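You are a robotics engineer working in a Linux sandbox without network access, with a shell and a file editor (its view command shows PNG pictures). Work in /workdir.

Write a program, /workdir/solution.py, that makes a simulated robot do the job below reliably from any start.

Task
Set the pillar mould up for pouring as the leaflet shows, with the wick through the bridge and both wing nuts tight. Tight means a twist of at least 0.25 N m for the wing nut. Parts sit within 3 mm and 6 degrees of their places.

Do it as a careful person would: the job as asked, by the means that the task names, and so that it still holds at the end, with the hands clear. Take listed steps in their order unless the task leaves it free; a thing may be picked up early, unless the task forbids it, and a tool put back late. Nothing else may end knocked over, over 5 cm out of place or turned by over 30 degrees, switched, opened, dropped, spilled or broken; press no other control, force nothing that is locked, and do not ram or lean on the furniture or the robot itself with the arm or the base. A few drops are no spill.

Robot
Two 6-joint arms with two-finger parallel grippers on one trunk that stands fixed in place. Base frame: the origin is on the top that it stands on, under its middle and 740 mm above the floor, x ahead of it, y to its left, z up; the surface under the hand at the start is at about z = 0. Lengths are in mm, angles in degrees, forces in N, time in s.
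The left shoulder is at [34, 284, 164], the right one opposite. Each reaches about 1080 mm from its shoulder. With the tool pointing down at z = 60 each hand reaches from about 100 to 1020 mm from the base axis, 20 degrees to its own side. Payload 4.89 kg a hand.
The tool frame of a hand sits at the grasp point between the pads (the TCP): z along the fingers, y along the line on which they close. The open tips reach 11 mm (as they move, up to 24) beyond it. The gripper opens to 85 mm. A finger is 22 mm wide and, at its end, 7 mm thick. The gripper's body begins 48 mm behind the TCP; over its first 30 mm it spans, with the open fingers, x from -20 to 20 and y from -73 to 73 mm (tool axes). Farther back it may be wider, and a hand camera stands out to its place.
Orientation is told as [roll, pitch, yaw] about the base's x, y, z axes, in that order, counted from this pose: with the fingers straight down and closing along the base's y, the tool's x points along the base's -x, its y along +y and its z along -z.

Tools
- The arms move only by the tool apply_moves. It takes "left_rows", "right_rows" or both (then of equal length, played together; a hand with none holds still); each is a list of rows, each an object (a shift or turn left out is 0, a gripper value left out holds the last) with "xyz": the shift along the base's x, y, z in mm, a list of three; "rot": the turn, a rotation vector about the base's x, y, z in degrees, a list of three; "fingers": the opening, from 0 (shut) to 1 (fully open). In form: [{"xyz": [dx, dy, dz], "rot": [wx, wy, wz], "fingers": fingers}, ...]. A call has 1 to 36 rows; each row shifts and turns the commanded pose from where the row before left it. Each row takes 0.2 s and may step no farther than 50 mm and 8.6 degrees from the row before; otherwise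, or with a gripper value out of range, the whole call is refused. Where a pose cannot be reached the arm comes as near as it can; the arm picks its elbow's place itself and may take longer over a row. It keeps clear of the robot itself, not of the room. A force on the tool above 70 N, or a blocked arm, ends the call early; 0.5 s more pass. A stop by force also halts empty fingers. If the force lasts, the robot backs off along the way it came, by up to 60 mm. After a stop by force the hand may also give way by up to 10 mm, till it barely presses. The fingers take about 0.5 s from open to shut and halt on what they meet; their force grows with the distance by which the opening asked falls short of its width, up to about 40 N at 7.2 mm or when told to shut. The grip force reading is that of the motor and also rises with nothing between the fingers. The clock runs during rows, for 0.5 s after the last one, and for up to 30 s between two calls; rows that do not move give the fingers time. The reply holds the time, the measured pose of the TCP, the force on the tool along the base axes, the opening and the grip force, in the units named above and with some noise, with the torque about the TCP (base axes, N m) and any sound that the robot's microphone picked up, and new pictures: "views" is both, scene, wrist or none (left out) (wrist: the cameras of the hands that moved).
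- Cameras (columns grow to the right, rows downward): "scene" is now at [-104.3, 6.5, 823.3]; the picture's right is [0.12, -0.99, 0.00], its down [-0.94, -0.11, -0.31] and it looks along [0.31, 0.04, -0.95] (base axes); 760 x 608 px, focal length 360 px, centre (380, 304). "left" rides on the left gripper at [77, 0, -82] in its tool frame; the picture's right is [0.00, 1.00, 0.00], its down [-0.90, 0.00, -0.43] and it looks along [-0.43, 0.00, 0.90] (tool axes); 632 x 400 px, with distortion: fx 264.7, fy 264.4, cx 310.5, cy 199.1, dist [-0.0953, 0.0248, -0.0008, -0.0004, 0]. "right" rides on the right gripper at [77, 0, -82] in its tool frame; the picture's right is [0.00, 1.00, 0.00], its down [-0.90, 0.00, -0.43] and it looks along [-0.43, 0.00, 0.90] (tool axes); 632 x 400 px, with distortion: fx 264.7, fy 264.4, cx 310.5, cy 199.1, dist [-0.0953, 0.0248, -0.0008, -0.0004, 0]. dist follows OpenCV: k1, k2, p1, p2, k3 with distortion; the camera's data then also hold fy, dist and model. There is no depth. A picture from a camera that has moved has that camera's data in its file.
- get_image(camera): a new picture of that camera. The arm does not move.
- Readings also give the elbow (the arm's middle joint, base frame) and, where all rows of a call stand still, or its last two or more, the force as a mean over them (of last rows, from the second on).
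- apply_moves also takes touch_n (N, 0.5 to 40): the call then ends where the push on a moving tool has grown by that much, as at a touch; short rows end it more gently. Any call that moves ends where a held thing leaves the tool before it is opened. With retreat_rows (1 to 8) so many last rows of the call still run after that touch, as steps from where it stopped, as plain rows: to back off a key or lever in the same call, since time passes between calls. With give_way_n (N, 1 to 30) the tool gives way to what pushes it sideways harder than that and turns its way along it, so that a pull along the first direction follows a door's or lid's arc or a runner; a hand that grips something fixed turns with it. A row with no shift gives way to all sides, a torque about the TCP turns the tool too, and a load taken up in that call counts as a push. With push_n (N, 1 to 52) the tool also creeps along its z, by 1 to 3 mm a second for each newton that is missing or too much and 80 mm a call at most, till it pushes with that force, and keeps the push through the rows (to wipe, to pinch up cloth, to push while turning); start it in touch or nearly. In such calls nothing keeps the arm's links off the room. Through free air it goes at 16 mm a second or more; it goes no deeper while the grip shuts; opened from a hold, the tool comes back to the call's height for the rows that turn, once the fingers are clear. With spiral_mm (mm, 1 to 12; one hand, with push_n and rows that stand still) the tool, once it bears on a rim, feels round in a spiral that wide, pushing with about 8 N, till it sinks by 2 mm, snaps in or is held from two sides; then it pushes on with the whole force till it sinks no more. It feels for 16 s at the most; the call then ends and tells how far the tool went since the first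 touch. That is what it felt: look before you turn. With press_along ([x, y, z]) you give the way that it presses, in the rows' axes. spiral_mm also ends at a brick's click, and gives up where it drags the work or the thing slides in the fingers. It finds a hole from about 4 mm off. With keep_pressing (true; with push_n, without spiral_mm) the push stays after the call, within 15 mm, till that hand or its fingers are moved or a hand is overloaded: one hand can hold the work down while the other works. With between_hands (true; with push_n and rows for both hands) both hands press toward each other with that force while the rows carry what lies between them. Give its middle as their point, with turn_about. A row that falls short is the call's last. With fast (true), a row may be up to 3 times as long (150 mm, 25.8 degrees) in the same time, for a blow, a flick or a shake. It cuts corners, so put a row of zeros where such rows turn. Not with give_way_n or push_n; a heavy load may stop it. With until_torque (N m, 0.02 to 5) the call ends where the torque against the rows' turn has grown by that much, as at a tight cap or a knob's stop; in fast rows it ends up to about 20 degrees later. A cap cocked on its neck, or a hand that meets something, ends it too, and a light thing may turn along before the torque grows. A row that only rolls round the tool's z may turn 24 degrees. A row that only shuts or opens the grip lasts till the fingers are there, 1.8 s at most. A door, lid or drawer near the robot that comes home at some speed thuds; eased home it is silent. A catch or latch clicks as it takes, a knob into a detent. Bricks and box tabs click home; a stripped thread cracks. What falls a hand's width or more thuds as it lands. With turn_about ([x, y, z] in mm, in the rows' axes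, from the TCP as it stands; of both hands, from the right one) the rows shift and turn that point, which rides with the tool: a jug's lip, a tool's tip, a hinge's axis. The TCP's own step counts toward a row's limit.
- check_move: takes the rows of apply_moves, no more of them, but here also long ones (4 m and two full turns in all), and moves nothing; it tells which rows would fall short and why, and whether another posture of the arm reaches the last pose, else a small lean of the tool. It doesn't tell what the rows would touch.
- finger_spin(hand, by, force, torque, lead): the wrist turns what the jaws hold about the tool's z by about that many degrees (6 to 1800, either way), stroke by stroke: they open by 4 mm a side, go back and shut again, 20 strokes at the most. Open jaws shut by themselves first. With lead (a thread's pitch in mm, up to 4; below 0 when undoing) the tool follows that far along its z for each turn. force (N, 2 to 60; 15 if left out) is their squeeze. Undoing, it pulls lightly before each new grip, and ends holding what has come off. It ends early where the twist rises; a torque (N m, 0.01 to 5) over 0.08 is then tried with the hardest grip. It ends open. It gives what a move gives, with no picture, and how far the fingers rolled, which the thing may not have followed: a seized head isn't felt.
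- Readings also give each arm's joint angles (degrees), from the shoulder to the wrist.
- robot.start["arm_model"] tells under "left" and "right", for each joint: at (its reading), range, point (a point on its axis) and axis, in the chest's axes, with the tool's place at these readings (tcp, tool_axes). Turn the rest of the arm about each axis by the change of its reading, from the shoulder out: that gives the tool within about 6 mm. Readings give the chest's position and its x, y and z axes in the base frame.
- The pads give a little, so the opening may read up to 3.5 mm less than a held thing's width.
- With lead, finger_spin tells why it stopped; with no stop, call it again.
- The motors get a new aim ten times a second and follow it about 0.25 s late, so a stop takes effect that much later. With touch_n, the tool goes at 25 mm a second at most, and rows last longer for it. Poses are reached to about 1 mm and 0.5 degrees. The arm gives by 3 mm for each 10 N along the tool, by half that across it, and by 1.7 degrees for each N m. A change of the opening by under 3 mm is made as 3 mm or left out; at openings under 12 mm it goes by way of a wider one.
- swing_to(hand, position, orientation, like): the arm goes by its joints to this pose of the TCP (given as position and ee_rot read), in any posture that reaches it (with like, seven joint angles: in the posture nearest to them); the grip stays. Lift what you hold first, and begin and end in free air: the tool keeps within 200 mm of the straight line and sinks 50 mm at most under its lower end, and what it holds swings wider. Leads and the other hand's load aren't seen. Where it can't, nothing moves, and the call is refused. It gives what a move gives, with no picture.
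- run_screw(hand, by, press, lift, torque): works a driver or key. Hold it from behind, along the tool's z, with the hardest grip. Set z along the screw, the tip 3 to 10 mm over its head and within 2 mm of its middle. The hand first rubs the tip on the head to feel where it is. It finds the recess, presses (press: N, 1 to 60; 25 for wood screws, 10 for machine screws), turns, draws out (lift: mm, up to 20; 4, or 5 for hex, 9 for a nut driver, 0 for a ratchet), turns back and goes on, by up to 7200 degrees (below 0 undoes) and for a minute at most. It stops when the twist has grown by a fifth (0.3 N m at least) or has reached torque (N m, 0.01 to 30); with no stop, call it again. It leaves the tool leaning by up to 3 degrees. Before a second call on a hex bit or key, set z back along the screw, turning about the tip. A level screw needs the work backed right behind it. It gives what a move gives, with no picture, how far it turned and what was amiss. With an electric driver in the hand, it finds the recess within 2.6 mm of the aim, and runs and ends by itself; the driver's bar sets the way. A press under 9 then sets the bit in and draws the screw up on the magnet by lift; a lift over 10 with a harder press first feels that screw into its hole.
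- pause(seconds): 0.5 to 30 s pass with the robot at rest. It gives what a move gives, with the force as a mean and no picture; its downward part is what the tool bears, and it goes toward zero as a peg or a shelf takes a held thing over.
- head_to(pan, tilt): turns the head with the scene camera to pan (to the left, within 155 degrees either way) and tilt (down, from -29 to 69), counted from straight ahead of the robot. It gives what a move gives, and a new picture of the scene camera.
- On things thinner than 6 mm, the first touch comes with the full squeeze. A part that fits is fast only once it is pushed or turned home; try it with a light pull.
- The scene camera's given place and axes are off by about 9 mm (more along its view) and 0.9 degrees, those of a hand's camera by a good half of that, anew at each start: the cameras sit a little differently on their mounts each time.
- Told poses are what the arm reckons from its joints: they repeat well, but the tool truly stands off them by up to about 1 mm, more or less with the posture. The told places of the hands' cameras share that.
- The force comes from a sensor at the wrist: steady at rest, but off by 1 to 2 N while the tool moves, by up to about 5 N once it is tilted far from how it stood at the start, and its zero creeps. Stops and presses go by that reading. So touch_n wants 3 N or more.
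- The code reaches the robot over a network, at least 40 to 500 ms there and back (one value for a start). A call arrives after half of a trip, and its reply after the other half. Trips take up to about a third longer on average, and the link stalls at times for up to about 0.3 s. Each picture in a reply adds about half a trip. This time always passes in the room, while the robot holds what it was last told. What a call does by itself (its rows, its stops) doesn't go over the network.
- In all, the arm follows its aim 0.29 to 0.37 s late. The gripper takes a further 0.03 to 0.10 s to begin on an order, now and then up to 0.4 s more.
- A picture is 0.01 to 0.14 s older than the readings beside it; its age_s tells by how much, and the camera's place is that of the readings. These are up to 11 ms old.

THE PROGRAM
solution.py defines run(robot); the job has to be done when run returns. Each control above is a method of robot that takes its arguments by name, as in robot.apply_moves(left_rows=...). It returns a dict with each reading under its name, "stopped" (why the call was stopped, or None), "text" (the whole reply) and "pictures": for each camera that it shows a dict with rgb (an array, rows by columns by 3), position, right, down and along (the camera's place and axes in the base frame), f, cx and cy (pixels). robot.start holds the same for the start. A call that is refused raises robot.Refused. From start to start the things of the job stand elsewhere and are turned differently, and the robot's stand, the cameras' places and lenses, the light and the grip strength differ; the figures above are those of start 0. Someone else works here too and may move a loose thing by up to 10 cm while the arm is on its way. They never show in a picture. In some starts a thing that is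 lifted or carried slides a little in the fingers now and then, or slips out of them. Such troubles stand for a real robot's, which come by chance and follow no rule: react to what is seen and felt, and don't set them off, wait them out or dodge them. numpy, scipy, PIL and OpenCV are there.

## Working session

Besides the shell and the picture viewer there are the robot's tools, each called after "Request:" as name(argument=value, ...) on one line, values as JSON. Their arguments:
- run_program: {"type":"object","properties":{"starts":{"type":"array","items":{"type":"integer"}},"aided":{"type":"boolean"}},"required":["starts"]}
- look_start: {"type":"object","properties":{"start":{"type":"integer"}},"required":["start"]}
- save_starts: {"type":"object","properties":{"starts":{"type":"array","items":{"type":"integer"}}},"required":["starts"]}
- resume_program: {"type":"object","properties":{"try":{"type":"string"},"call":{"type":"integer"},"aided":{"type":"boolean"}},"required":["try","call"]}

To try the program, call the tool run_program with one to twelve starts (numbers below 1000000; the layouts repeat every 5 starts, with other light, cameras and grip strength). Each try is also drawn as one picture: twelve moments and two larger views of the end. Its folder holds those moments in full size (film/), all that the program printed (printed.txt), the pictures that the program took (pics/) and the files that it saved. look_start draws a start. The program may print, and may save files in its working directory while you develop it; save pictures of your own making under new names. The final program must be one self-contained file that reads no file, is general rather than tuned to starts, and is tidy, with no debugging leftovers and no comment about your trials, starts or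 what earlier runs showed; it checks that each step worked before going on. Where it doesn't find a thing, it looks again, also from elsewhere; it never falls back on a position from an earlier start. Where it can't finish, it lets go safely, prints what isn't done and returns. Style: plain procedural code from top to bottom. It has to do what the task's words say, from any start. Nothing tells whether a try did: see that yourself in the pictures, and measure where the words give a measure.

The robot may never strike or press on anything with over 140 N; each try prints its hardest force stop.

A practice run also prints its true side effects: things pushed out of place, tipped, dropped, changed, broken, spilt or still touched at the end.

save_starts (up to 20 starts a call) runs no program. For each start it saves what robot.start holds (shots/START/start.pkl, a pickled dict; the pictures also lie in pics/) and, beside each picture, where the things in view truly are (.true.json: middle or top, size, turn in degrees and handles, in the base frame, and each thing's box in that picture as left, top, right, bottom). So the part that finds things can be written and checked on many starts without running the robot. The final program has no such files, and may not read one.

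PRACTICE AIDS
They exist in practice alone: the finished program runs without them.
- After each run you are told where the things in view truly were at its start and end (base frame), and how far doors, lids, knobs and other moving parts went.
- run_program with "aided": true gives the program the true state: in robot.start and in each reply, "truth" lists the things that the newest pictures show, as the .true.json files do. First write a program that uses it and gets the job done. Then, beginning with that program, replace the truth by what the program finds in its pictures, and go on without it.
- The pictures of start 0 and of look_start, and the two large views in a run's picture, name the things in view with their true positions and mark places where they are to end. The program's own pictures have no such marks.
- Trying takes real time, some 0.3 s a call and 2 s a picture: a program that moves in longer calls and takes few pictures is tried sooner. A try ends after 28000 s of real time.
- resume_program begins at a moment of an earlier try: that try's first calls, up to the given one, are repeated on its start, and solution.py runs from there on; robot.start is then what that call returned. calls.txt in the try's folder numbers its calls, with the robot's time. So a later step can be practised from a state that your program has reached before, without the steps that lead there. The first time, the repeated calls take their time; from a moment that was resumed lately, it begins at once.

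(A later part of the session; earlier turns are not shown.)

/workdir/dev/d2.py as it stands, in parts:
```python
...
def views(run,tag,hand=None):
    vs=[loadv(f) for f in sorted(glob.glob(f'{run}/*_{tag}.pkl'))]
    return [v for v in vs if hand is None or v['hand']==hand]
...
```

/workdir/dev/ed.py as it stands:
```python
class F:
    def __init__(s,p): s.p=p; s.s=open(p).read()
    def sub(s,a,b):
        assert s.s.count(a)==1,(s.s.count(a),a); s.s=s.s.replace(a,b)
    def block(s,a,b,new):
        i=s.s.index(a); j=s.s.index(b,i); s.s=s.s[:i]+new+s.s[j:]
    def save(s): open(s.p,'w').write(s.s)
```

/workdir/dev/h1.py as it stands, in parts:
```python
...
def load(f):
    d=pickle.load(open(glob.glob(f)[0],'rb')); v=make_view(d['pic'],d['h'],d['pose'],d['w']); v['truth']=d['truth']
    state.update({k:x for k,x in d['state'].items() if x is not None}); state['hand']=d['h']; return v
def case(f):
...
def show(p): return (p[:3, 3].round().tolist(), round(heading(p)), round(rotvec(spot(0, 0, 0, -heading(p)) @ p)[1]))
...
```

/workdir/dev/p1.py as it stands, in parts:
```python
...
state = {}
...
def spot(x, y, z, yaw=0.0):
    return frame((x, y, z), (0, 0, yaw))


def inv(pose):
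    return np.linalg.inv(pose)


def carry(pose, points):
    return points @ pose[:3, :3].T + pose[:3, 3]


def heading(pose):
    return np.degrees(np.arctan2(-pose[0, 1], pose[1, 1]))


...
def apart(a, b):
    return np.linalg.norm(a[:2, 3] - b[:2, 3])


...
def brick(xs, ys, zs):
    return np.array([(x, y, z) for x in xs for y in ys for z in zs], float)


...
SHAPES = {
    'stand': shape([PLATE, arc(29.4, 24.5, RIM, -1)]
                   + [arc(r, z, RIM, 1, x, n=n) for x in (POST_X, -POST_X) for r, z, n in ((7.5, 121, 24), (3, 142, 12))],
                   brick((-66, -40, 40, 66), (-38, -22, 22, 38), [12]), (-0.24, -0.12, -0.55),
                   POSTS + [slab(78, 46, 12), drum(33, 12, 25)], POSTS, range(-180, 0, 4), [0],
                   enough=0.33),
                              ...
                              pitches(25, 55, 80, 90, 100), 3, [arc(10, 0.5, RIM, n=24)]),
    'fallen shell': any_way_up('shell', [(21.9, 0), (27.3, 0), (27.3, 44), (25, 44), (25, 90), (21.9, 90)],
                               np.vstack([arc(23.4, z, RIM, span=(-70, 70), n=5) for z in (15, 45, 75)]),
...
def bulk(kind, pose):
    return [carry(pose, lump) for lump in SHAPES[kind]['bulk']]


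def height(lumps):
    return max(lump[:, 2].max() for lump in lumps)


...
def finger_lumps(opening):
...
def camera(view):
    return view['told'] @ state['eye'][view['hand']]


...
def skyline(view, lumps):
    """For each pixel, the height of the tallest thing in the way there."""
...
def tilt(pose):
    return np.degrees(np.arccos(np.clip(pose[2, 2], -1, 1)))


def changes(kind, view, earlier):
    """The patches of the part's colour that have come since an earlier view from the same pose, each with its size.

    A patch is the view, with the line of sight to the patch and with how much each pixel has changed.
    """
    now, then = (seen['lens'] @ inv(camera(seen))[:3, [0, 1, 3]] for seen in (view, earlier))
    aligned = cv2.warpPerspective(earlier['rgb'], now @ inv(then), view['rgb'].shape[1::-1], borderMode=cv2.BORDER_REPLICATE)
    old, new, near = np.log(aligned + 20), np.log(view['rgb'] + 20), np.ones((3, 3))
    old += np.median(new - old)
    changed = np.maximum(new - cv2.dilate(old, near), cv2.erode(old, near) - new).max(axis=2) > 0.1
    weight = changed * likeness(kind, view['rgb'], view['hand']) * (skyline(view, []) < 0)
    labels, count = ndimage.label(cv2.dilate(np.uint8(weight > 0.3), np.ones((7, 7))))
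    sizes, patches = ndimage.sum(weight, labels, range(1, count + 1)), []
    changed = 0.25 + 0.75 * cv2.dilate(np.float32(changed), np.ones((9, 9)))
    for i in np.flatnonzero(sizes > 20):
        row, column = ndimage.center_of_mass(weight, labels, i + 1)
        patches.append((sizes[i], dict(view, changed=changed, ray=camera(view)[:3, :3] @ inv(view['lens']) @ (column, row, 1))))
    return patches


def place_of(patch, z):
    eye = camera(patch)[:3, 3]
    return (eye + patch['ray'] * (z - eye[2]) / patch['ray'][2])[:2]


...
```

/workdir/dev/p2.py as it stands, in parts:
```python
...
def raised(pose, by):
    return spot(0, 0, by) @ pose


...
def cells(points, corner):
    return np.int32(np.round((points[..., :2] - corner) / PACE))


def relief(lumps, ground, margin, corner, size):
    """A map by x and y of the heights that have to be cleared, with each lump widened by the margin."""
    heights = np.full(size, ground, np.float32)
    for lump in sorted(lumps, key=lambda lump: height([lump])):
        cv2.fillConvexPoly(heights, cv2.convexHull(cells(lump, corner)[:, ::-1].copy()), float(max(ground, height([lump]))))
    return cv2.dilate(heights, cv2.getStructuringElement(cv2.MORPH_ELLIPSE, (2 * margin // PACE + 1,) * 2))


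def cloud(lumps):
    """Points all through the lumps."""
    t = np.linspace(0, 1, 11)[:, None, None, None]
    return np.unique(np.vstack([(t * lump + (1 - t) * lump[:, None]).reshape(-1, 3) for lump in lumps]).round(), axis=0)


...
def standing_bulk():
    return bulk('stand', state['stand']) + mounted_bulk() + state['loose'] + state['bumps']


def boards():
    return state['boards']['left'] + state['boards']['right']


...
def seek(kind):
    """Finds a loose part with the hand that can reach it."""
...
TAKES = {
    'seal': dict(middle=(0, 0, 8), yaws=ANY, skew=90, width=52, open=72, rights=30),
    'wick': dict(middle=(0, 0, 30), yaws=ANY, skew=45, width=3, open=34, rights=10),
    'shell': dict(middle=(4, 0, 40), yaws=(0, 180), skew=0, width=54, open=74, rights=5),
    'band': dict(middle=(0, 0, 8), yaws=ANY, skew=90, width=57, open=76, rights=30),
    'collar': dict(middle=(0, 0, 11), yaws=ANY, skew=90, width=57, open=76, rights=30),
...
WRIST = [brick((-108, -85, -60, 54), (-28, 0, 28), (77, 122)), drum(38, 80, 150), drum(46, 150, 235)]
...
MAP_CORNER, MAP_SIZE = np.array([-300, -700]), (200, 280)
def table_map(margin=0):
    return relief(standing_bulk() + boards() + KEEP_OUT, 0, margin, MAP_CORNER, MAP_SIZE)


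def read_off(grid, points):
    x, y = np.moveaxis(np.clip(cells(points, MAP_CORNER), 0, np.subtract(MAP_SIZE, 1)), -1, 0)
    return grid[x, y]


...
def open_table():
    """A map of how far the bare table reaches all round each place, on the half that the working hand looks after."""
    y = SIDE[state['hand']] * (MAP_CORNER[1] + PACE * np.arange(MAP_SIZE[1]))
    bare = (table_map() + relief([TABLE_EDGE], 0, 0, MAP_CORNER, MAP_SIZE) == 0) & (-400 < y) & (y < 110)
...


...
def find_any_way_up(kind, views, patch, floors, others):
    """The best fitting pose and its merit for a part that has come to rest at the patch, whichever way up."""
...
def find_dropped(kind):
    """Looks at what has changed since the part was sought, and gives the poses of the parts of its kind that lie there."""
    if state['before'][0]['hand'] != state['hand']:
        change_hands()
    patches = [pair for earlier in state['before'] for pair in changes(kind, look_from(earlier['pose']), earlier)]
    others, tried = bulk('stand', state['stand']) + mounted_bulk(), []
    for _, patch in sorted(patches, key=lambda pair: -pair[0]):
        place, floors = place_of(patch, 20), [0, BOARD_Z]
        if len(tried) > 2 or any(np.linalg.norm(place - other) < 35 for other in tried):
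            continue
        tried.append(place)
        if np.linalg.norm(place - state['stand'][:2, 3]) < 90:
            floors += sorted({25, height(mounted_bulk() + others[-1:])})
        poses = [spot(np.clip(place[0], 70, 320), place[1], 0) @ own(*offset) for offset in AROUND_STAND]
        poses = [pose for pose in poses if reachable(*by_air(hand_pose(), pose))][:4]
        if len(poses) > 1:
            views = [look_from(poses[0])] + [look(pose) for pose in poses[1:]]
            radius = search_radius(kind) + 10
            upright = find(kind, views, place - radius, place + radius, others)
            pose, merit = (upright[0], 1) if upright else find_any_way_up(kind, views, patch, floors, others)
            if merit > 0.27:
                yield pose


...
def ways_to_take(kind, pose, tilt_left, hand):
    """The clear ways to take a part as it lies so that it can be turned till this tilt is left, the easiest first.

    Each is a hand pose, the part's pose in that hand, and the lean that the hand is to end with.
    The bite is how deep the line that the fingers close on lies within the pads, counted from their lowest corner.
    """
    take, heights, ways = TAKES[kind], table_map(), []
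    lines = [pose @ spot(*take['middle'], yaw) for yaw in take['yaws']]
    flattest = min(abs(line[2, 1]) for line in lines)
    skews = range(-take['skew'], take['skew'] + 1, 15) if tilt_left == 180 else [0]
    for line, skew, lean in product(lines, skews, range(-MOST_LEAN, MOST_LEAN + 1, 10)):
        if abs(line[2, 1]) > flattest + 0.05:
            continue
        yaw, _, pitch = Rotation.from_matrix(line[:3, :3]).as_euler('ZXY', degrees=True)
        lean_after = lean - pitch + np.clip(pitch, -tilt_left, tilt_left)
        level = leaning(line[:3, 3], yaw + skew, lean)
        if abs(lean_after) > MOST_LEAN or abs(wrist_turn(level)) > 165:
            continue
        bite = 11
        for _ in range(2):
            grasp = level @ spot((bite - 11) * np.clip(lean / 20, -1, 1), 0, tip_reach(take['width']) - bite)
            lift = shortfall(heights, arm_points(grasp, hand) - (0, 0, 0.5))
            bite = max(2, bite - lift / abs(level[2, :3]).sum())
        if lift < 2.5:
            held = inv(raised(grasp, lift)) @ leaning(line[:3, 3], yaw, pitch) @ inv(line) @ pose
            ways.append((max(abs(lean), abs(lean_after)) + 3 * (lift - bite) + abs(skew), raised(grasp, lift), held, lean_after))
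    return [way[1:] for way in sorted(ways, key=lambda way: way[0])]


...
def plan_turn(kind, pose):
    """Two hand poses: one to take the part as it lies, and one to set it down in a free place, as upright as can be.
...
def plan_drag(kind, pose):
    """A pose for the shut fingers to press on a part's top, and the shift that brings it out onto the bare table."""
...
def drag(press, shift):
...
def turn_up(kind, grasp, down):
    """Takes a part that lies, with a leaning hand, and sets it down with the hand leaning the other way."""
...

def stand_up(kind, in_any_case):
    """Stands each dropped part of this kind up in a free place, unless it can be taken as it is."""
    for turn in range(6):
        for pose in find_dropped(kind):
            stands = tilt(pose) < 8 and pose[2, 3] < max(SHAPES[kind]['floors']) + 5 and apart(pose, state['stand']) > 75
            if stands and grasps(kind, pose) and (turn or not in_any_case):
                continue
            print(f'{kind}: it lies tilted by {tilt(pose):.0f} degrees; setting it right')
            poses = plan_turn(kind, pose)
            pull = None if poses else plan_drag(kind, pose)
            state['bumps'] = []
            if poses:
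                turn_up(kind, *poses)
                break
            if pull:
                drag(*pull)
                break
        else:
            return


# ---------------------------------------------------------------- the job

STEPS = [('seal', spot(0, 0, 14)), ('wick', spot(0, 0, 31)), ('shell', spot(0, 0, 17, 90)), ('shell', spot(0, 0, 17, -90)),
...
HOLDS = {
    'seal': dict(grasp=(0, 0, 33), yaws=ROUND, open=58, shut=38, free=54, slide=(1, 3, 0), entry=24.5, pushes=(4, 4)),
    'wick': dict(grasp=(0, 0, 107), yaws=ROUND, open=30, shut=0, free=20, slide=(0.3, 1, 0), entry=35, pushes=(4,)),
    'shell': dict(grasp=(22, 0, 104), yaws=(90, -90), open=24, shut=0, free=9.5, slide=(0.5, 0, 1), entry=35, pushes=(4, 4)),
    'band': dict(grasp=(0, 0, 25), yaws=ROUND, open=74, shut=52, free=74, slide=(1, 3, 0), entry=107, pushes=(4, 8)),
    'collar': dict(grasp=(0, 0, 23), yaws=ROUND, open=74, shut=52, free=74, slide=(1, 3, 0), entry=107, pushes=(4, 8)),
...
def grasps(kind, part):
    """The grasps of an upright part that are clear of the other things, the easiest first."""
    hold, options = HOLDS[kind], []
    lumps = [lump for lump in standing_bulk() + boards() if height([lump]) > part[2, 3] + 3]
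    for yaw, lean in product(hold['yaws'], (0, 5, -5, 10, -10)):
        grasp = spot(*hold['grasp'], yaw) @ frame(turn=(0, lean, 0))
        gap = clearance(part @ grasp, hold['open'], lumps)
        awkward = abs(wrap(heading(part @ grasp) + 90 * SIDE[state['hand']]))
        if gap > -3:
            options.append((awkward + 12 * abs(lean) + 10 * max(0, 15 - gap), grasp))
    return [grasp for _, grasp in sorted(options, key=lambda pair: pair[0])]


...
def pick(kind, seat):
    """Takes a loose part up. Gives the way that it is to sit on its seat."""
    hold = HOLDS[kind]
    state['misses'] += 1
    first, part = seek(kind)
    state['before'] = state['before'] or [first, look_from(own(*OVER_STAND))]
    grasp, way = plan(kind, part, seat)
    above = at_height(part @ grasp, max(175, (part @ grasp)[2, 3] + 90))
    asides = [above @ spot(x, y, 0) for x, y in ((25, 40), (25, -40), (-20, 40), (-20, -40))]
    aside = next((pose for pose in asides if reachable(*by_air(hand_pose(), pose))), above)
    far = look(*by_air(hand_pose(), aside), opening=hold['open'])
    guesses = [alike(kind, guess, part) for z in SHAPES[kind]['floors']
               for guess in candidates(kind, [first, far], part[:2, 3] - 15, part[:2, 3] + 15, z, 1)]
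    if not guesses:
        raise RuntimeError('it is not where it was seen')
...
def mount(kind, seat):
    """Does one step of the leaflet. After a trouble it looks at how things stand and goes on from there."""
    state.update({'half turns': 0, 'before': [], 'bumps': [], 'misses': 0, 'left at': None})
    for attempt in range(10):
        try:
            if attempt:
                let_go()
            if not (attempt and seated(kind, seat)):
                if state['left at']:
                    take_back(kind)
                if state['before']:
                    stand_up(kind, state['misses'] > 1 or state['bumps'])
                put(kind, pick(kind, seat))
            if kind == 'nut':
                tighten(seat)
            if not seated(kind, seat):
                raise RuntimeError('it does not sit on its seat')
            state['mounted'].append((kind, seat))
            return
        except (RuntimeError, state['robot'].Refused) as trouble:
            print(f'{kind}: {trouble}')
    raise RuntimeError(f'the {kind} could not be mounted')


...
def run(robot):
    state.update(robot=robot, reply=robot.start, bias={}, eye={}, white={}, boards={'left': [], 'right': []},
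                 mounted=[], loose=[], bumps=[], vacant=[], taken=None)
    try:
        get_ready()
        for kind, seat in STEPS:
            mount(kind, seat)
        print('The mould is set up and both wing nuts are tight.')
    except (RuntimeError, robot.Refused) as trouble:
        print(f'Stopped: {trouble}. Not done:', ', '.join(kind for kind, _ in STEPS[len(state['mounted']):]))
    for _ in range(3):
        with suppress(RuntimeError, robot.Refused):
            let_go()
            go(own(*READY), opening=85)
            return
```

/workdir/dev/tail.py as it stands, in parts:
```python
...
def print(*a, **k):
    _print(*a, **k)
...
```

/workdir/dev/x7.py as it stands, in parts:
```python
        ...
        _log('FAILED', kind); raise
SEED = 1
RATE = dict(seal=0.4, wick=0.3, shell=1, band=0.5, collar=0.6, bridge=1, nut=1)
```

View /workdir/tmp/m.png

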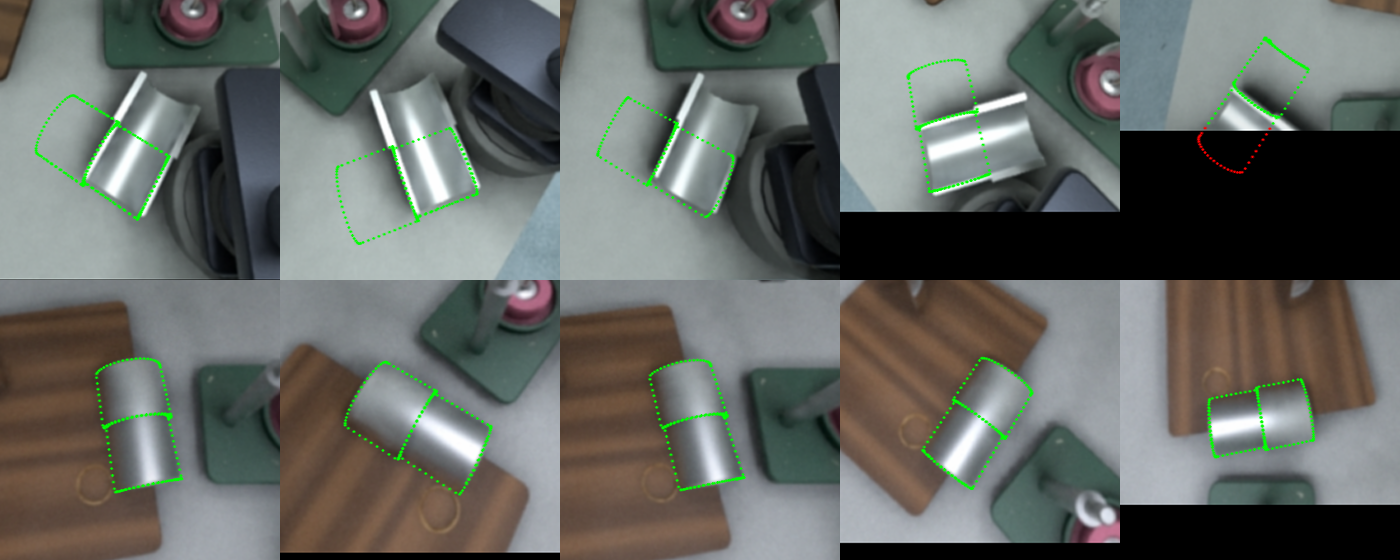

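```bash
cd /workdir/dev; cp p1.py p1_v7.py; cp p2.py p2_v7.py; cat > /tmp/e.py <<'E'
from ed import F
a=F('p1.py')
a.sub("""        row, column = ndimage.center_of_mass(weight, labels, i + 1)
        patches.append((sizes[i], dict(view, changed=changed, ray=camera(view)[:3, :3] @ inv(view['lens']) @ (column, row, 1))))
""","""        row, column = ndimage.center_of_mass(weight, labels, i + 1)
        ray = camera(view)[:3, :3] @ inv(view['lens']) @ (column, row, 1)
        patches.append((sizes[i] * (0.3 if i + 1 in cut_off else 1), dict(view, changed=changed, ray=ray)))
""")
a.sub("""    changed = 0.25 + 0.75""","""    cut_off = labels[skyline(view, []) > 0]
    changed = 0.25 + 0.75""")
a.sub("""from the same pose, each with its size.

    A patch is the view, with the line of sight to the patch and with how much each pixel has changed.
""","""from the same pose, each with its size.

    A patch is the view, with the line of sight to the patch and with how much each pixel has changed.
    One that is partly out of sight counts for less.
""")
a.save()
b=F('p2.py')
b.sub('''"""Looks at what has changed since the part was sought, and gives the poses of the parts of its kind that lie there."""''',
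      '''"""Looks at what has changed since the part was sought. Gives a view and the pose of each such part that lies there."""''')
b.sub("                yield pose\n","                yield views[0], pose\n")
b.block('def stand_up(', "# ---------------------------------------------------------------- the job", '''def stand_up(kind, in_any_case):
    """Stands a dropped part of this kind up in a free place, unless it can be taken as it is. Gives a view and its pose."""
    for turn in range(6):
        for view, pose in find_dropped(kind):
            highest = max(SHAPES[kind]['floors']) if apart(pose, state['stand']) > 75 else 0
            if tilt(pose) < 8 and pose[2, 3] < highest + 5 and grasps(kind, pose) and (turn or not in_any_case):
                return view, spot(*pose[:3, 3], heading(pose))
            print(f'{kind}: it lies tilted by {tilt(pose):.0f} degrees; setting it right')
            poses = plan_turn(kind, pose)
            pull = None if poses else plan_drag(kind, pose)
            state['bumps'] = []
            if poses:
                turn_up(kind, *poses)
                break
            if pull:
                drag(*pull)
                break
        else:
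            break
    return None


''')
b.sub("""    lumps = [lump for lump in standing_bulk() + boards() if height([lump]) > part[2, 3] + 3]
""","""    floor = max(part[2, 3], read_off(relief(boards(), 0, 0, MAP_CORNER, MAP_SIZE), part[:3, 3]))
    lumps = [lump for lump in standing_bulk() + boards() if height([lump]) > floor + 3]
""")
b.sub("""    hold = HOLDS[kind]
    state['misses'] += 1
    first, part = seek(kind)
""","""    hold = HOLDS[kind]
    dropped = state['before'] and stand_up(kind, state['misses'] > 1 or state['bumps'])
    first, part = dropped or seek(kind)
    state['misses'] += 1
""")
b.sub('''"""Takes a loose part up. Gives''','''"""Takes a loose part up, a dropped one first. Gives''')
b.sub("""                if state['before']:
                    stand_up(kind, state['misses'] > 1 or state['bumps'])
""","")
b.sub("""    lines = [pose @ spot(*take['middle'], yaw) for yaw in take['yaws']]
""","""    too_deep = max(0, height(bulk(kind, pose)) - carry(pose, np.array(take['middle']))[2] - 28)
    lines = [pose @ raised(spot(*take['middle'], yaw), too_deep * pose[2, 2]) for yaw in take['yaws']]
""")
b.sub("        if lift < 2.5:\n","        if lift < (10 if kind == 'shell' and tilt_left == 180 else 2.5):\n")
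b.sub("""        except (RuntimeError, state['robot'].Refused) as trouble:""","""        except Exception as trouble:""")
b.sub("""    except (RuntimeError, robot.Refused) as trouble:""","""    except Exception as trouble:""")
b.sub("with suppress(RuntimeError, robot.Refused):","with suppress(Exception):")
b.save()
E
PYTHONPATH=. python /tmp/e.py; cat > /tmp/u.py <<'E'
exec(open('/workdir/dev/h1.py').read())
f=sorted(glob.glob('/workdir/runs/052_start122/any_*.pkl'))[0]
a=case(f); k=a['kind']; M=a['pose']; take=TAKES[k]
hand = cloud(finger_lumps(take['open']) + finger_lumps(take['width']) + WRIST)
for tl in (0,5,90,180): print(tl,[(show(g),round(l)) for g,h,l in ways_to_take(k,M,tl,hand)][:4])
r=plan_turn(k,M); print(r and [show(p) for p in r])
f=sorted(glob.glob('/workdir/runs/052_start123/any_*.pkl'))[0]
a=case(f); run=os.path.dirname(f)
fs=sorted(glob.glob(f'{run}/*_look_from.pkl'))
print([os.path.basename(x) for x in fs if 55<int(os.path.basename(x)[:3])<73], a['n'])
E
python /tmp/u.py; grep -E "LOOK|=====|INJ" ../runs/052_start123/log.txt | sed -n 50,80p | cut -c1-90
```

```text
0 []
5 []
90 []
180 [(([154.0, 153.0, 35.0], 11, 35), 35), (([154.0, 153.0, 35.0], -169, -35), -35)]
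[([154.0, 153.0, 35.0], 11, 35), ([110.0, 185.0, 42.0], 11, 35)]
['057_shell_look_from.pkl', '058_shell_look_from.pkl', '066_shell_look_from.pkl', '067_shell_look_from.pkl', '068_shell_look_from.pkl', '072_shell_look_from.pkl'] 72
LOOK 045_shell_look_from t 317.5 [281.2 192.6 200.7] yaw -0 w 85.3
LOOK 046_shell_find_dropped t 320.3 [281.1 153.1 190.3] yaw -50 w 85.3
LOOK 047_shell_find_dropped t 323.1 [271.  262.4 200. ] yaw 0 w 85.3
LOOK 048_shell_find_dropped t 325.7 [291.7 242.4 240.3] yaw 45 w 85.3
LOOK 049_shell_look_from t 330.8 [150.  229.8 289.7] yaw 90 w 85.3
LOOK 050_shell_pick t 339.0 [213.  219.6 206.2] yaw 85 w 23.7
LOOK 051_shell_pick t 341.5 [250.2 189.5 151.2] yaw 80 w 23.7
LOOK 052_shell_pick t 349.9 [250.4 191.1 116.1] yaw 83 w 23.7
LOOK 053_shell_pick t 354.6 [250.5 191.1 116.1] yaw 84 w 6.0
LOOK 054_shell_put t 367.4 [199.3  20.5 157. ] yaw 93 w 6.0
LOOK 055_shell_put t 371.5 [177.4  20.2 150.2] yaw 91 w 6.0
LOOK 056_shell_seated t 393.7 [152.8  19.7 199.8] yaw 92 w 9.9
===== shell
LOOK 057_shell_look_from t 397.3 [149.4 230.5 289.9] yaw 90 w 84.8
LOOK 058_shell_look_from t 406.0 [150.  -20.2 290.1] yaw 90 w 84.8
LOOK 059_shell_pick t 410.9 [231.4 317.5 205.6] yaw 78 w 23.9
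LOOK 060_shell_pick t 413.4 [265.9 285.5 151.1] yaw 80 w 23.9
LOOK 061_shell_pick t 421.8 [264.9 286.5 116.1] yaw 80 w 23.9
LOOK 062_shell_pick t 430.2 [265.1 285.7 115.3] yaw 80 w 6.0
INJECT shell row 45 50 foot [106.7  59.   29.7]
LOOK 063_shell_seated t 464.3 [152.8  19.8 200.3] yaw -89 w 0.0
LOOK 064_shell_seated t 470.4 [152.7  19.7 199.8] yaw 7 w 0.0
LOOK 065_shell_seated t 476.6 [152.9  19.4 199.9] yaw 107 w 0.0
LOOK 066_shell_look_from t 480.1 [148.5 230.2 289.7] yaw 90 w 84.8
LOOK 067_shell_look_from t 483.6 [150.  -19.2 290.8] yaw 90 w 84.8
LOOK 068_shell_look_from t 489.4 [ 90.5  95.7 200.2] yaw 0 w 84.8
LOOK 069_shell_find_dropped t 492.2 [ 89.4  56.6 189.4] yaw -50 w 84.8
LOOK 070_shell_find_dropped t 495.0 [ 80.2 166.  200. ] yaw -0 w 84.8
LOOK 071_shell_find_dropped t 497.6 [ 99.6 146.6 240.3] yaw 45 w 84.8
LOOK 072_shell_look_from t 514.4 [300.3 336.2 199.7] yaw 0 w 84.8
LOOK 073_shell_find_dropped t 517.2 [300.6 296.6 189.9] yaw -50 w 84.8
```

```bash
cd /workdir/dev; cat > /tmp/u.py <<'E'
exec(open('/workdir/dev/h1.py').read())
run='/workdir/runs/052_start123'
ref=[load(f'{run}/{i:03d}_*') for i in (57,58)]; now=[load(f'{run}/{i:03d}_*') for i in (66,67)]
ps=sorted([p for v,e in zip(now,ref) for p in changes('shell',v,e)],key=lambda p:-p[0]); print([(round(s),place_of(p,20)) for s,p in ps])
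a=case(f'{run}/any_072.pkl'); M,q=find_any_way_up('shell',a['vs'],ps[0][1],a['floors'],a['others'])
print(q,carry(M,SHAPES['fallen shell']['middle']),tilt(M),M[2,0]); r=plan_turn('shell',M); print(r and [show(p) for p in r]); d=plan_drag('shell',M); print(d and (show(d[0]),d[1]))
E
python /tmp/u.py; sed -i 's/^SEED = 1/SEED = 2/' x7.py; cat p1.py p2.py tail.py x7.py > ../solution.py; python -m py_compile ../solution.py
```

```text
[(1636, array([62.5, 65.1])), (661, array([50.7, 96.2])), (340, array([280.1, 336.2]))]
0.6548037738350042 [43.1 66.9 14.8] 88.78177976987395 -0.9935387000447355
None
None
```

```bash
cd /workdir/dev; cat >> /tmp/u.py <<'E'
kind='shell'; pose=M
heights, room, body = table_map(), open_table(), cloud(bulk(kind, pose))
middle = carry(pose, SHAPES['fallen ' + kind]['middle'])
top, body = body[np.argmax(body[:, 2] - 0.5 * np.linalg.norm((body - middle)[:, :2], axis=1))], body[::7]
shifts = brick(range(-120, 121, 8), range(-120, 121, 8), [0])
lengths, gaps = np.linalg.norm(shifts, axis=1), read_off(room, body + shifts[:, None]).min(axis=1)
print(top, np.sort(gaps)[-5:], shifts[np.argsort(gaps)[-5:]])
im=np.uint8(np.clip(heights*4+40*(room>0),0,255)); im=cv2.cvtColor(im,cv2.COLOR_GRAY2BGR)
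for p in cells(body,MAP_CORNER): im[p[0],p[1]]=(0,0,255)
cv2.imwrite('/workdir/tmp/m.png',cv2.resize(im[40:140,70:230][::-1,::-1],None,fx=6,fy=6,interpolation=0))
take=TAKES[kind]; hand = cloud(finger_lumps(take['open']) + finger_lumps(take['width']) + WRIST)
for tl in (0,5,90,180): print(tl,[(show(g),round(l)) for g,h,l in ways_to_take(kind,M,tl,hand)][:4])
E
python /tmp/u.py
```

```text
[(1636, array([62.5, 65.1])), (661, array([50.7, 96.2])), (340, array([280.1, 336.2]))]
0.6548037738350042 [43.1 66.9 14.8] 88.78177976987395 -0.9935387000447355
None
None
[46. 69. 29.] [5.  5.  5.  5.  7.1] [[24. 72.  0.]
 [24. 64.  0.]
 [32. 72.  0.]
 [32. 88.  0.]
 [32. 80.  0.]]
0 []
5 []
90 []
180 []
```

View /workdir/tmp/m.png

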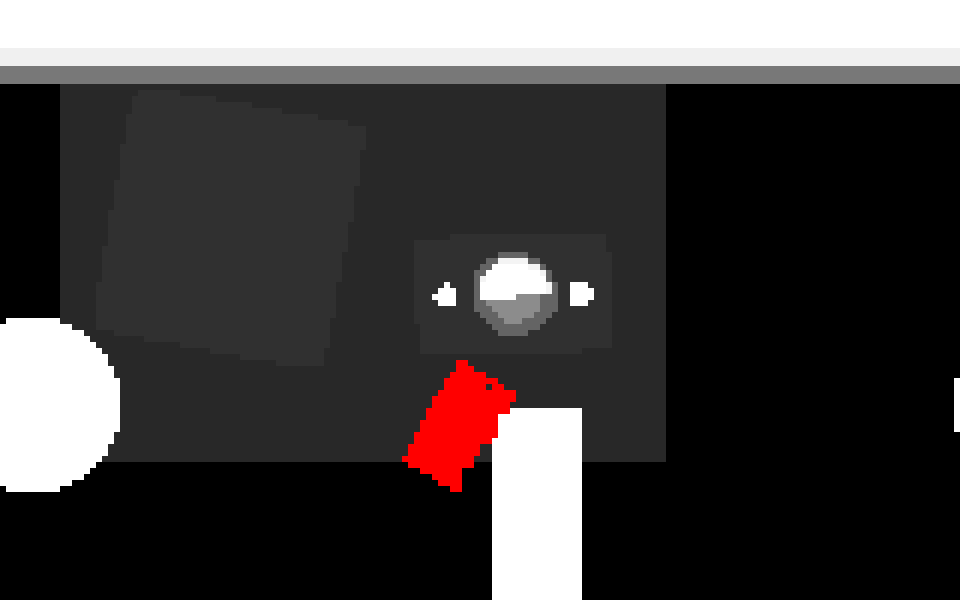

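```bash
cd /workdir/dev; sed -i 's/useful = (gaps > 10) \& (lengths > 15)/useful = (gaps > 0) \& (lengths > 15)/' p2.py; grep -n "useful =" p2.py; python /tmp/u.py | head -4; cat p1.py p2.py tail.py x7.py > ../solution.py; python -m py_compile ../solution.py
```

```text
512:    useful = (gaps > 0) & (lengths > 15)
[(1636, array([62.5, 65.1])), (661, array([50.7, 96.2])), (340, array([280.1, 336.2]))]
0.6548037738350042 [43.1 66.9 14.8] 88.78177976987395 -0.9935387000447355
None
(([46.0, 69.0, 53.0], 69, 0), array([24., 64.,  0.]))
```

Request:
run_program(starts=[111,122,123,124,125,126], aided=true)

```text
start 111: the program ran to its end; ended at 4270 s after 1286 calls; force stops 0; side effects: none; picture: runs/053_start111/film.png
truly, at the start (base frame, mm): mould stand middle [201.0, 7.0, 71.0], turned -57.0 degrees; pink mould seal middle [175.0, 294.0, 23.0], turned -110.0 degrees; long wick middle [147.0, 215.0, 66.0], turned -110.0 degrees; mould shell middle [267.0, 267.0, 57.0], turned -110.0 degrees; mould shell middle [237.0, 184.0, 57.0], turned -110.0 degrees; orange clamp band middle [105.0, -184.0, 20.0], turned -84.0 degrees; blue pouring collar middle [115.0, -276.0, 23.0], turned -84.0 degrees; wick bridge middle [195.0, -221.0, 24.0], turned -84.0 degrees; wing nut middle [34.0, -198.0, 22.0], turned -84.0 degrees; pillar mould leaflet middle [483.0, 58.0, 133.0], turned -88.0 degrees
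truly, at the end (base frame, mm): mould stand middle [201.0, 7.0, 71.0], turned -57.0 degrees; pink mould seal middle [201.0, 7.0, 25.0], turned -149.0 degrees; long wick middle [201.0, 6.0, 85.0], turned -118.0 degrees; mould shell middle [98.0, -24.0, 14.0], turned -165.0 degrees; mould shell middle [214.0, 14.0, 62.0], turned -57.0 degrees; orange clamp band middle [105.0, -184.0, 20.0], turned -84.0 degrees; blue pouring collar middle [115.0, -276.0, 23.0], turned -84.0 degrees; wick bridge middle [195.0, -221.0, 24.0], turned -84.0 degrees; wing nut middle [34.0, -198.0, 22.0], turned -84.0 degrees; wing nut middle [42.0, -278.0, 22.0], turned -84.0 degrees; pillar mould leaflet middle [483.0, 58.0, 133.0], turned -88.0 degrees; shell board middle [211.0, 241.0, 7.0], turned -110.0 degrees
tilted by 89 degrees; setting it right
shell: it lies tilted by 89 degrees; setting it right
shell: it lies tilted by 89 degrees; setting it right
shell: it lies tilted by 90 degrees; setting it right
shell: it was not found standing anywhere
shell: it lies tilted by 89 degrees; setting it right
shell: it lies tilted by 89 degrees; setting it right
shell: it lies tilted by 89 degrees; setting it right
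shell: it lies tilted by 89 degrees; setting it right
shell: it lies tilted by 89 degrees; setting it right
shell: it lies tilted by 89 degrees; setting it right
shell: it is not where it was seen
shell: it lies tilted by 89 degrees; setting it right
shell: it lies tilted by 89 degrees; setting it right
shell: it lies tilted by 89 degrees; setting it right
shell: it lies tilted by 90 degrees; setting it right
shell: it lies tilted by 89 degrees; setting it right
shell: it lies tilted by 89 degrees; setting it right
shell: it was not found standing anywhere
shell: it lies tilted by 89 degrees; setting it right
shell: it lies tilted by 89 degrees; setting it right
shell: it lies tilted by 89 degrees; setting it right
shell: it lies tilted by 89 degrees; setting it right
shell: it lies tilted by 89 degrees; setting it right
shell: it lies tilted by 90 degrees; setting it right
shell: it is not where it was seen
shell: it lies tilted by 89 degrees; setting it right
shell: it lies tilted by 89 degrees; setting it right
shell: it lies tilted by 90 degrees; setting it right
shell: it lies tilted by 90 degrees; setting it right
shell: it lies tilted by 89 degrees; setting it right
shell: it lies tilted by 90 degrees; setting it right
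shell: it is not where it was seen
shell: it lies tilted by 90 degrees; setting it right
shell: it lies tilted by 90 degrees; setting it right
shell: it lies tilted by 90 degrees; setting it right
shell: it lies tilted by 89 degrees; setting it right
shell: it lies tilted by 90 degrees; setting it right
shell: it lies tilted by 89 degrees; setting it right
shell: it was not found standing anywhere
shell: it lies tilted by 89 degrees; setting it right
shell: it lies tilted by 90 degrees; setting it right
shell: it lies tilted by 90 degrees; setting it right
shell: it lies tilted by 90 degrees; setting it right
shell: it lies tilted by 89 degrees; setting it right
shell: it lies tilted by 90 degrees; setting it right
shell: it is not where it was seen
Stopped: the shell could not be mounted. Not done: shell, band, collar, bridge, nut, nut

start 122: the program ran to its end; ended at 2118 s after 797 calls; force stops 0; side effects: none; picture: runs/053_start122/film.png
truly, at the start (base frame, mm): mould stand middle [148.0, 25.0, 71.0], turned -90.0 degrees; pink mould seal middle [89.0, 267.0, 23.0], turned -81.0 degrees; long wick middle [102.0, 184.0, 66.0], turned -81.0 degrees; mould shell middle [183.0, 287.0, 57.0], turned -81.0 degrees; mould shell middle [196.0, 200.0, 57.0], turned -81.0 degrees; orange clamp band middle [99.0, -139.0, 20.0], turned -87.0 degrees; blue pouring collar middle [104.0, -231.0, 23.0], turned -87.0 degrees; wick bridge middle [188.0, -180.0, 24.0], turned -87.0 degrees; wing nut middle [28.0, -149.0, 22.0], turned -87.0 degrees; wing nut middle [32.0, -229.0, 22.0], turned -87.0 degrees; pillar mould leaflet middle [482.0, -74.0, 133.0], turned -82.0 degrees
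truly, at the end (base frame, mm): mould stand middle [147.0, 25.0, 71.0], turned -90.0 degrees; pink mould seal middle [147.0, 26.0, 24.0], turned -92.0 degrees; long wick middle [147.0, 26.0, 84.0], turned -120.0 degrees; mould shell middle [133.0, 26.0, 62.0], turned 90.0 degrees; mould shell middle [161.0, 26.0, 62.0], turned -90.0 degrees; orange clamp band middle [147.0, 26.0, 69.0], turned -129.0 degrees; blue pouring collar middle [147.0, 26.0, 110.0], turned -14.0 degrees; wick bridge middle [147.0, 25.0, 125.0], turned -90.0 degrees; wing nut middle [147.0, -31.0, 139.0], turned -154.0 degrees; wing nut middle [147.0, 81.0, 139.0], turned -148.0 degrees; pillar mould leaflet middle [482.0, -74.0, 133.0], turned -82.0 degrees; shell board middle [146.0, 237.0, 7.0], turned -81.0 degrees
shell: dropped on purpose
shell: it lies tilted by 90 degrees; setting it right
shell: it lies tilted by 89 degrees; setting it right
shell: dropped on purpose
collar: dropped on purpose
bridge: dropped on purpose
bridge: it lies tilted by 0 degrees; setting it right
bridge: it lies tilted by 0 degrees; setting it right
bridge: it lies tilted by 0 degrees; setting it right
bridge: it lies tilted by 0 degrees; setting it right
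bridge: it lies tilted by 0 degrees; setting it right
nut: dropped on purpose
nut: tightened to 0.73 N m
nut: dropped on purpose
nut: tightened to 0.64 N m
The mould is set up and both wing nuts are tight.

start 123: the program ran to its end; ended at 2142 s after 778 calls; force stops 0; side effects: none; picture: runs/053_start123/film.png
truly, at the start (base frame, mm): mould stand middle [152.0, 19.0, 71.0], turned -88.0 degrees; pink mould seal middle [162.0, 298.0, 23.0], turned -100.0 degrees; long wick middle [147.0, 216.0, 66.0], turned -100.0 degrees; mould shell middle [258.0, 287.0, 57.0], turned -100.0 degrees; mould shell middle [242.0, 200.0, 57.0], turned -100.0 degrees; orange clamp band middle [169.0, -139.0, 20.0], turned -100.0 degrees; blue pouring collar middle [154.0, -230.0, 23.0], turned -100.0 degrees; wick bridge middle [246.0, -199.0, 24.0], turned -100.0 degrees; wing nut middle [97.0, -133.0, 22.0], turned -100.0 degrees; wing nut middle [84.0, -212.0, 22.0], turned -100.0 degrees; pillar mould leaflet middle [476.0, 30.0, 133.0], turned -101.0 degrees; shell board middle [207.0, 252.0, 7.0], turned -100.0 degrees
truly, at the end (base frame, mm): mould stand middle [153.0, 19.0, 71.0], turned -88.0 degrees; pink mould seal middle [149.0, 21.0, 33.0], turned -143.0 degrees; long wick middle [223.0, 19.0, 21.0], turned -78.0 degrees; mould shell middle [110.0, 25.0, 33.0], turned 84.0 degrees; mould shell middle [217.0, 30.0, 26.0], turned -85.0 degrees; orange clamp band middle [237.0, 31.0, 30.0], turned -69.0 degrees; blue pouring collar middle [338.0, 14.0, 11.0], turned -124.0 degrees; wick bridge middle [153.0, 19.0, 125.0], turned -88.0 degrees; wing nut middle [97.0, -133.0, 22.0], turned -100.0 degrees; wing nut middle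 [84.0, -212.0, 22.0], turned -100.0 degrees; pillar mould leaflet middle [476.0, 30.0, 133.0], turned -101.0 degrees; shell board middle [207.0, 252.0, 7.0], turned -100.0 degrees
shell: dropped on purpose
shell: it lies tilted by 91 degrees; setting it right
shell: it lies tilted by 89 degrees; setting it right
shell: the arm was stopped on its way: stopped in row 14 (right hand): the held thing left the tool; the commanded pose is now the measured one
shell: it lies tilted by 91 degrees; setting it right
shell: the arm was stopped on its way: stopped in row 18 (right hand): the held thing left the tool; the commanded pose is now the measured one
shell: it lies tilted by 92 degrees; setting it right
shell: dropped on purpose
shell: it lies tilted by 91 degrees; setting it right
shell: it lies tilted by 91 degrees; setting it right
shell: it lies tilted by 90 degrees; setting it right
shell: the arm was stopped on its way: stopped in row 6 (right hand): the held thing left the tool; the commanded pose is now the measured one
shell: it lies tilted by 90 degrees; setting it right
band: dropped on purpose
bridge: dropped on purpose
bridge: the arm was stopped on its way: stopped in row 2 (left hand): the held thing left the tool; the commanded pose is now the measured one
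bridge: the arm was stopped on its way: stopped in row 12 (left hand): the force on the tool changed by as much as was asked; the commanded pose now lies on the row's line, as far along as the tool got
bridge: the arm was stopped on its way: stopped in row 2 (left hand): the force on the tool changed by as much as was asked; the commanded pose now lies on the row's line, as far along as the tool got
bridge: the arm was stopped on its way: stopped in row 2 (left hand): the force on the tool changed by as much as was asked; the commanded pose now lies on the row's line, as far along as the tool got
bridge: the arm was stopped on its way: stopped in row 2 (left hand): the force on the tool changed by as much as was asked; the commanded pose now lies on the row's line, as far along as the tool got
bridge: the arm was stopped on its way: stopped in row 2 (left hand): the force on the tool changed by as much as was asked; the commanded pose now lies on the row's line, as far along as the tool got
bridge: it does not sit on its seat
bridge: it does not sit on its seat
bridge: it does not sit on its seat
Stopped: the bridge could not be mounted. Not done: bridge, nut, nut

start 124: the program ran to its end; ended at 1383 s after 589 calls; force stops 0; side effects: none; picture: runs/053_start124/film.png
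truly, at the start (base frame, mm): mould stand middle [143.0, 19.0, 71.0], turned -90.0 degrees; pink mould seal middle [151.0, 292.0, 23.0], turned -103.0 degrees; long wick middle [132.0, 210.0, 66.0], turned -103.0 degrees; mould shell middle [246.0, 277.0, 57.0], turned -103.0 degrees; mould shell middle [226.0, 191.0, 57.0], turned -103.0 degrees; orange clamp band middle [91.0, -157.0, 20.0], turned -74.0 degrees; blue pouring collar middle [116.0, -246.0, 23.0], turned -74.0 degrees; wick bridge middle [186.0, -178.0, 24.0], turned -74.0 degrees; wing nut middle [23.0, -183.0, 22.0], turned -74.0 degrees; wing nut middle [46.0, -260.0, 22.0], turned -74.0 degrees; pillar mould leaflet middle [462.0, 125.0, 133.0], turned -81.0 degrees; shell board middle [193.0, 244.0, 7.0], turned -103.0 degrees
truly, at the end (base frame, mm): mould stand middle [141.0, 18.0, 71.0], turned -90.0 degrees; pink mould seal middle [141.0, 19.0, 24.0], turned -146.0 degrees; long wick middle [142.0, 18.0, 84.0], turned -145.0 degrees; mould shell middle [128.0, 19.0, 62.0], turned 91.0 degrees; mould shell middle [155.0, 19.0, 62.0], turned -89.0 degrees; orange clamp band middle [141.0, 18.0, 69.0], turned -44.0 degrees; blue pouring collar middle [141.0, 18.0, 110.0], turned -73.0 degrees; wick bridge middle [142.0, 18.0, 125.0], turned -90.0 degrees; wing nut middle [142.0, -38.0, 139.0], turned -149.0 degrees; wing nut middle [141.0, 74.0, 139.0], turned -151.0 degrees; pillar mould leaflet middle [462.0, 125.0, 133.0], turned -81.0 degrees; shell board middle [193.0, 244.0, 7.0], turned -103.0 degrees
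truly, parts that move: room door lever turns from 0 (shut) to 40 (open) degrees: -0 at the start, -0 to -0 on the way, -0 at the end
shell: dropped on purpose
shell: dropped on purpose
bridge: dropped on purpose
nut: dropped on purpose
nut: tightened to 0.64 N m
nut: dropped on purpose
nut: tightened to 0.67 N m
The mould is set up and both wing nuts are tight.

start 125: the program ran to its end; ended at 1915 s after 646 calls; force stops 0; side effects: none; picture: runs/053_start125/film.png
truly, at the start (base frame, mm): mould stand middle [188.0, 30.0, 71.0], turned -85.0 degrees; long wick middle [119.0, 203.0, 66.0], turned -86.0 degrees; mould shell middle [208.0, 300.0, 57.0], turned -86.0 degrees; mould shell middle [215.0, 212.0, 57.0], turned -86.0 degrees; orange clamp band middle [103.0, -167.0, 20.0], turned -83.0 degrees; blue pouring collar middle [113.0, -259.0, 23.0], turned -83.0 degrees; wick bridge middle [193.0, -203.0, 24.0], turned -83.0 degrees; wing nut middle [32.0, -182.0, 22.0], turned -83.0 degrees; pillar mould leaflet middle [441.0, 61.0, 133.0], turned -101.0 degrees
truly, at the end (base frame, mm): mould stand middle [188.0, 30.0, 71.0], turned -85.0 degrees; pink mould seal middle [188.0, 31.0, 25.0], turned 176.0 degrees; long wick middle [188.0, 31.0, 85.0], turned -122.0 degrees; mould shell middle [137.0, 250.0, 26.0], turned 178.0 degrees; mould shell middle [201.0, 32.0, 62.0], turned -84.0 degrees; orange clamp band middle [103.0, -167.0, 20.0], turned -83.0 degrees; blue pouring collar middle [113.0, -259.0, 23.0], turned -83.0 degrees; wick bridge middle [193.0, -203.0, 24.0], turned -83.0 degrees; wing nut middle [32.0, -182.0, 22.0], turned -83.0 degrees; wing nut middle [41.0, -261.0, 22.0], turned -83.0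 degrees; pillar mould leaflet middle [441.0, 61.0, 133.0], turned -101.0 degrees; shell board middle [168.0, 253.0, 7.0], turned -86.0 degrees
truly, parts that move: room door lever turns from 0 (shut) to 40 (open) degrees: -0 at the start, -0 to -0 on the way, -0 at the end
shell: dropped on purpose
shell: it lies tilted by 90 degrees; setting it right
shell: it lies tilted by 89 degrees; setting it right
shell: it lies tilted by 88 degrees; setting it right
shell: dropped on purpose
shell: it lies tilted by 77 degrees; setting it right
shell: it lies tilted by 94 degrees; setting it right
shell: the arm was stopped on its way: stopped in row 17 (right hand): the force on the tool changed by as much as was asked; the commanded pose now lies on the row's line, as far along as the tool got
shell: it lies tilted by 90 degrees; setting it right
shell: the fingers met something on their way down
shell: it lies tilted by 90 degrees; setting it right
shell: it was not found standing anywhere
shell: it lies tilted by 90 degrees; setting it right
shell: the fingers met something on their way down
shell: it lies tilted by 90 degrees; setting it right
shell: it is not where it was seen
shell: it lies tilted by 90 degrees; setting it right
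shell: the fingers met something on their way down
shell: it lies tilted by 90 degrees; setting it right
shell: it is not where it was seen
shell: it lies tilted by 90 degrees; setting it right
shell: the fingers met something on their way down
shell: it lies tilted by 90 degrees; setting it right
shell: it was not found standing anywhere
Stopped: the shell could not be mounted. Not done: shell, band, collar, bridge, nut, nut

start 126: the program ran to its end; ended at 2272 s after 919 calls; force stops 0; side effects: none; picture: runs/053_start126/film.png
truly, at the start (base frame, mm): mould stand middle [201.0, 7.0, 71.0], turned -57.0 degrees; pink mould seal middle [175.0, 294.0, 23.0], turned -110.0 degrees; long wick middle [147.0, 215.0, 66.0], turned -110.0 degrees; mould shell middle [267.0, 267.0, 57.0], turned -110.0 degrees; mould shell middle [237.0, 184.0, 57.0], turned -110.0 degrees; orange clamp band middle [105.0, -184.0, 20.0], turned -84.0 degrees; blue pouring collar middle [115.0, -276.0, 23.0], turned -84.0 degrees; wick bridge middle [195.0, -221.0, 24.0], turned -84.0 degrees; wing nut middle [34.0, -198.0, 22.0], turned -84.0 degrees; pillar mould leaflet middle [483.0, 58.0, 133.0], turned -88.0 degrees; shell board middle [211.0, 240.0, 7.0], turned -110.0 degrees
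truly, at the end (base frame, mm): mould stand middle [201.0, 7.0, 71.0], turned -57.0 degrees; long wick middle [201.0, 7.0, 84.0], turned -118.0 degrees; mould shell middle [191.0, -2.0, 62.0], turned 131.0 degrees; mould shell middle [212.0, 16.0, 62.0], turned -50.0 degrees; orange clamp band middle [201.0, 7.0, 69.0], turned -2.0 degrees; blue pouring collar middle [201.0, 7.0, 110.0], turned -29.0 degrees; wick bridge middle [201.0, 7.0, 125.0], turned -58.0 degrees; wing nut middle [232.0, -40.0, 139.0], turned -156.0 degrees; wing nut middle [171.0, 54.0, 139.0], turned 29.0 degrees; pillar mould leaflet middle [483.0, 58.0, 133.0], turned -88.0 degrees; shell board middle [211.0, 240.0, 7.0], turned -110.0 degrees
shell: dropped on purpose
shell: dropped on purpose
shell: it lies tilted by 89 degrees; setting it right
shell: it lies tilted by 89 degrees; setting it right
shell: it lies tilted by 91 degrees; setting it right
band: dropped on purpose
collar: dropped on purpose
bridge: dropped on purpose
bridge: it lies tilted by 0 degrees; setting it right
nut: dropped on purpose
nut: it lies tilted by 0 degrees; setting it right
nut: the arm was stopped on its way: stopped in row 8 (left hand): the held thing left the tool; the commanded pose is now the measured one
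nut: it lies tilted by 0 degrees; setting it right
nut: it lies tilted by 175 degrees; setting it right
nut: it lies tilted by 168 degrees; setting it right
nut: it lies tilted by 167 degrees; setting it right
nut: it lies tilted by 169 degrees; setting it right
nut: it lies tilted by 97 degrees; setting it right
nut: tightened to 0.76 N m
nut: dropped on purpose
nut: tightened to 0.68 N m
The mould is set up and both wing nuts are tight.
```

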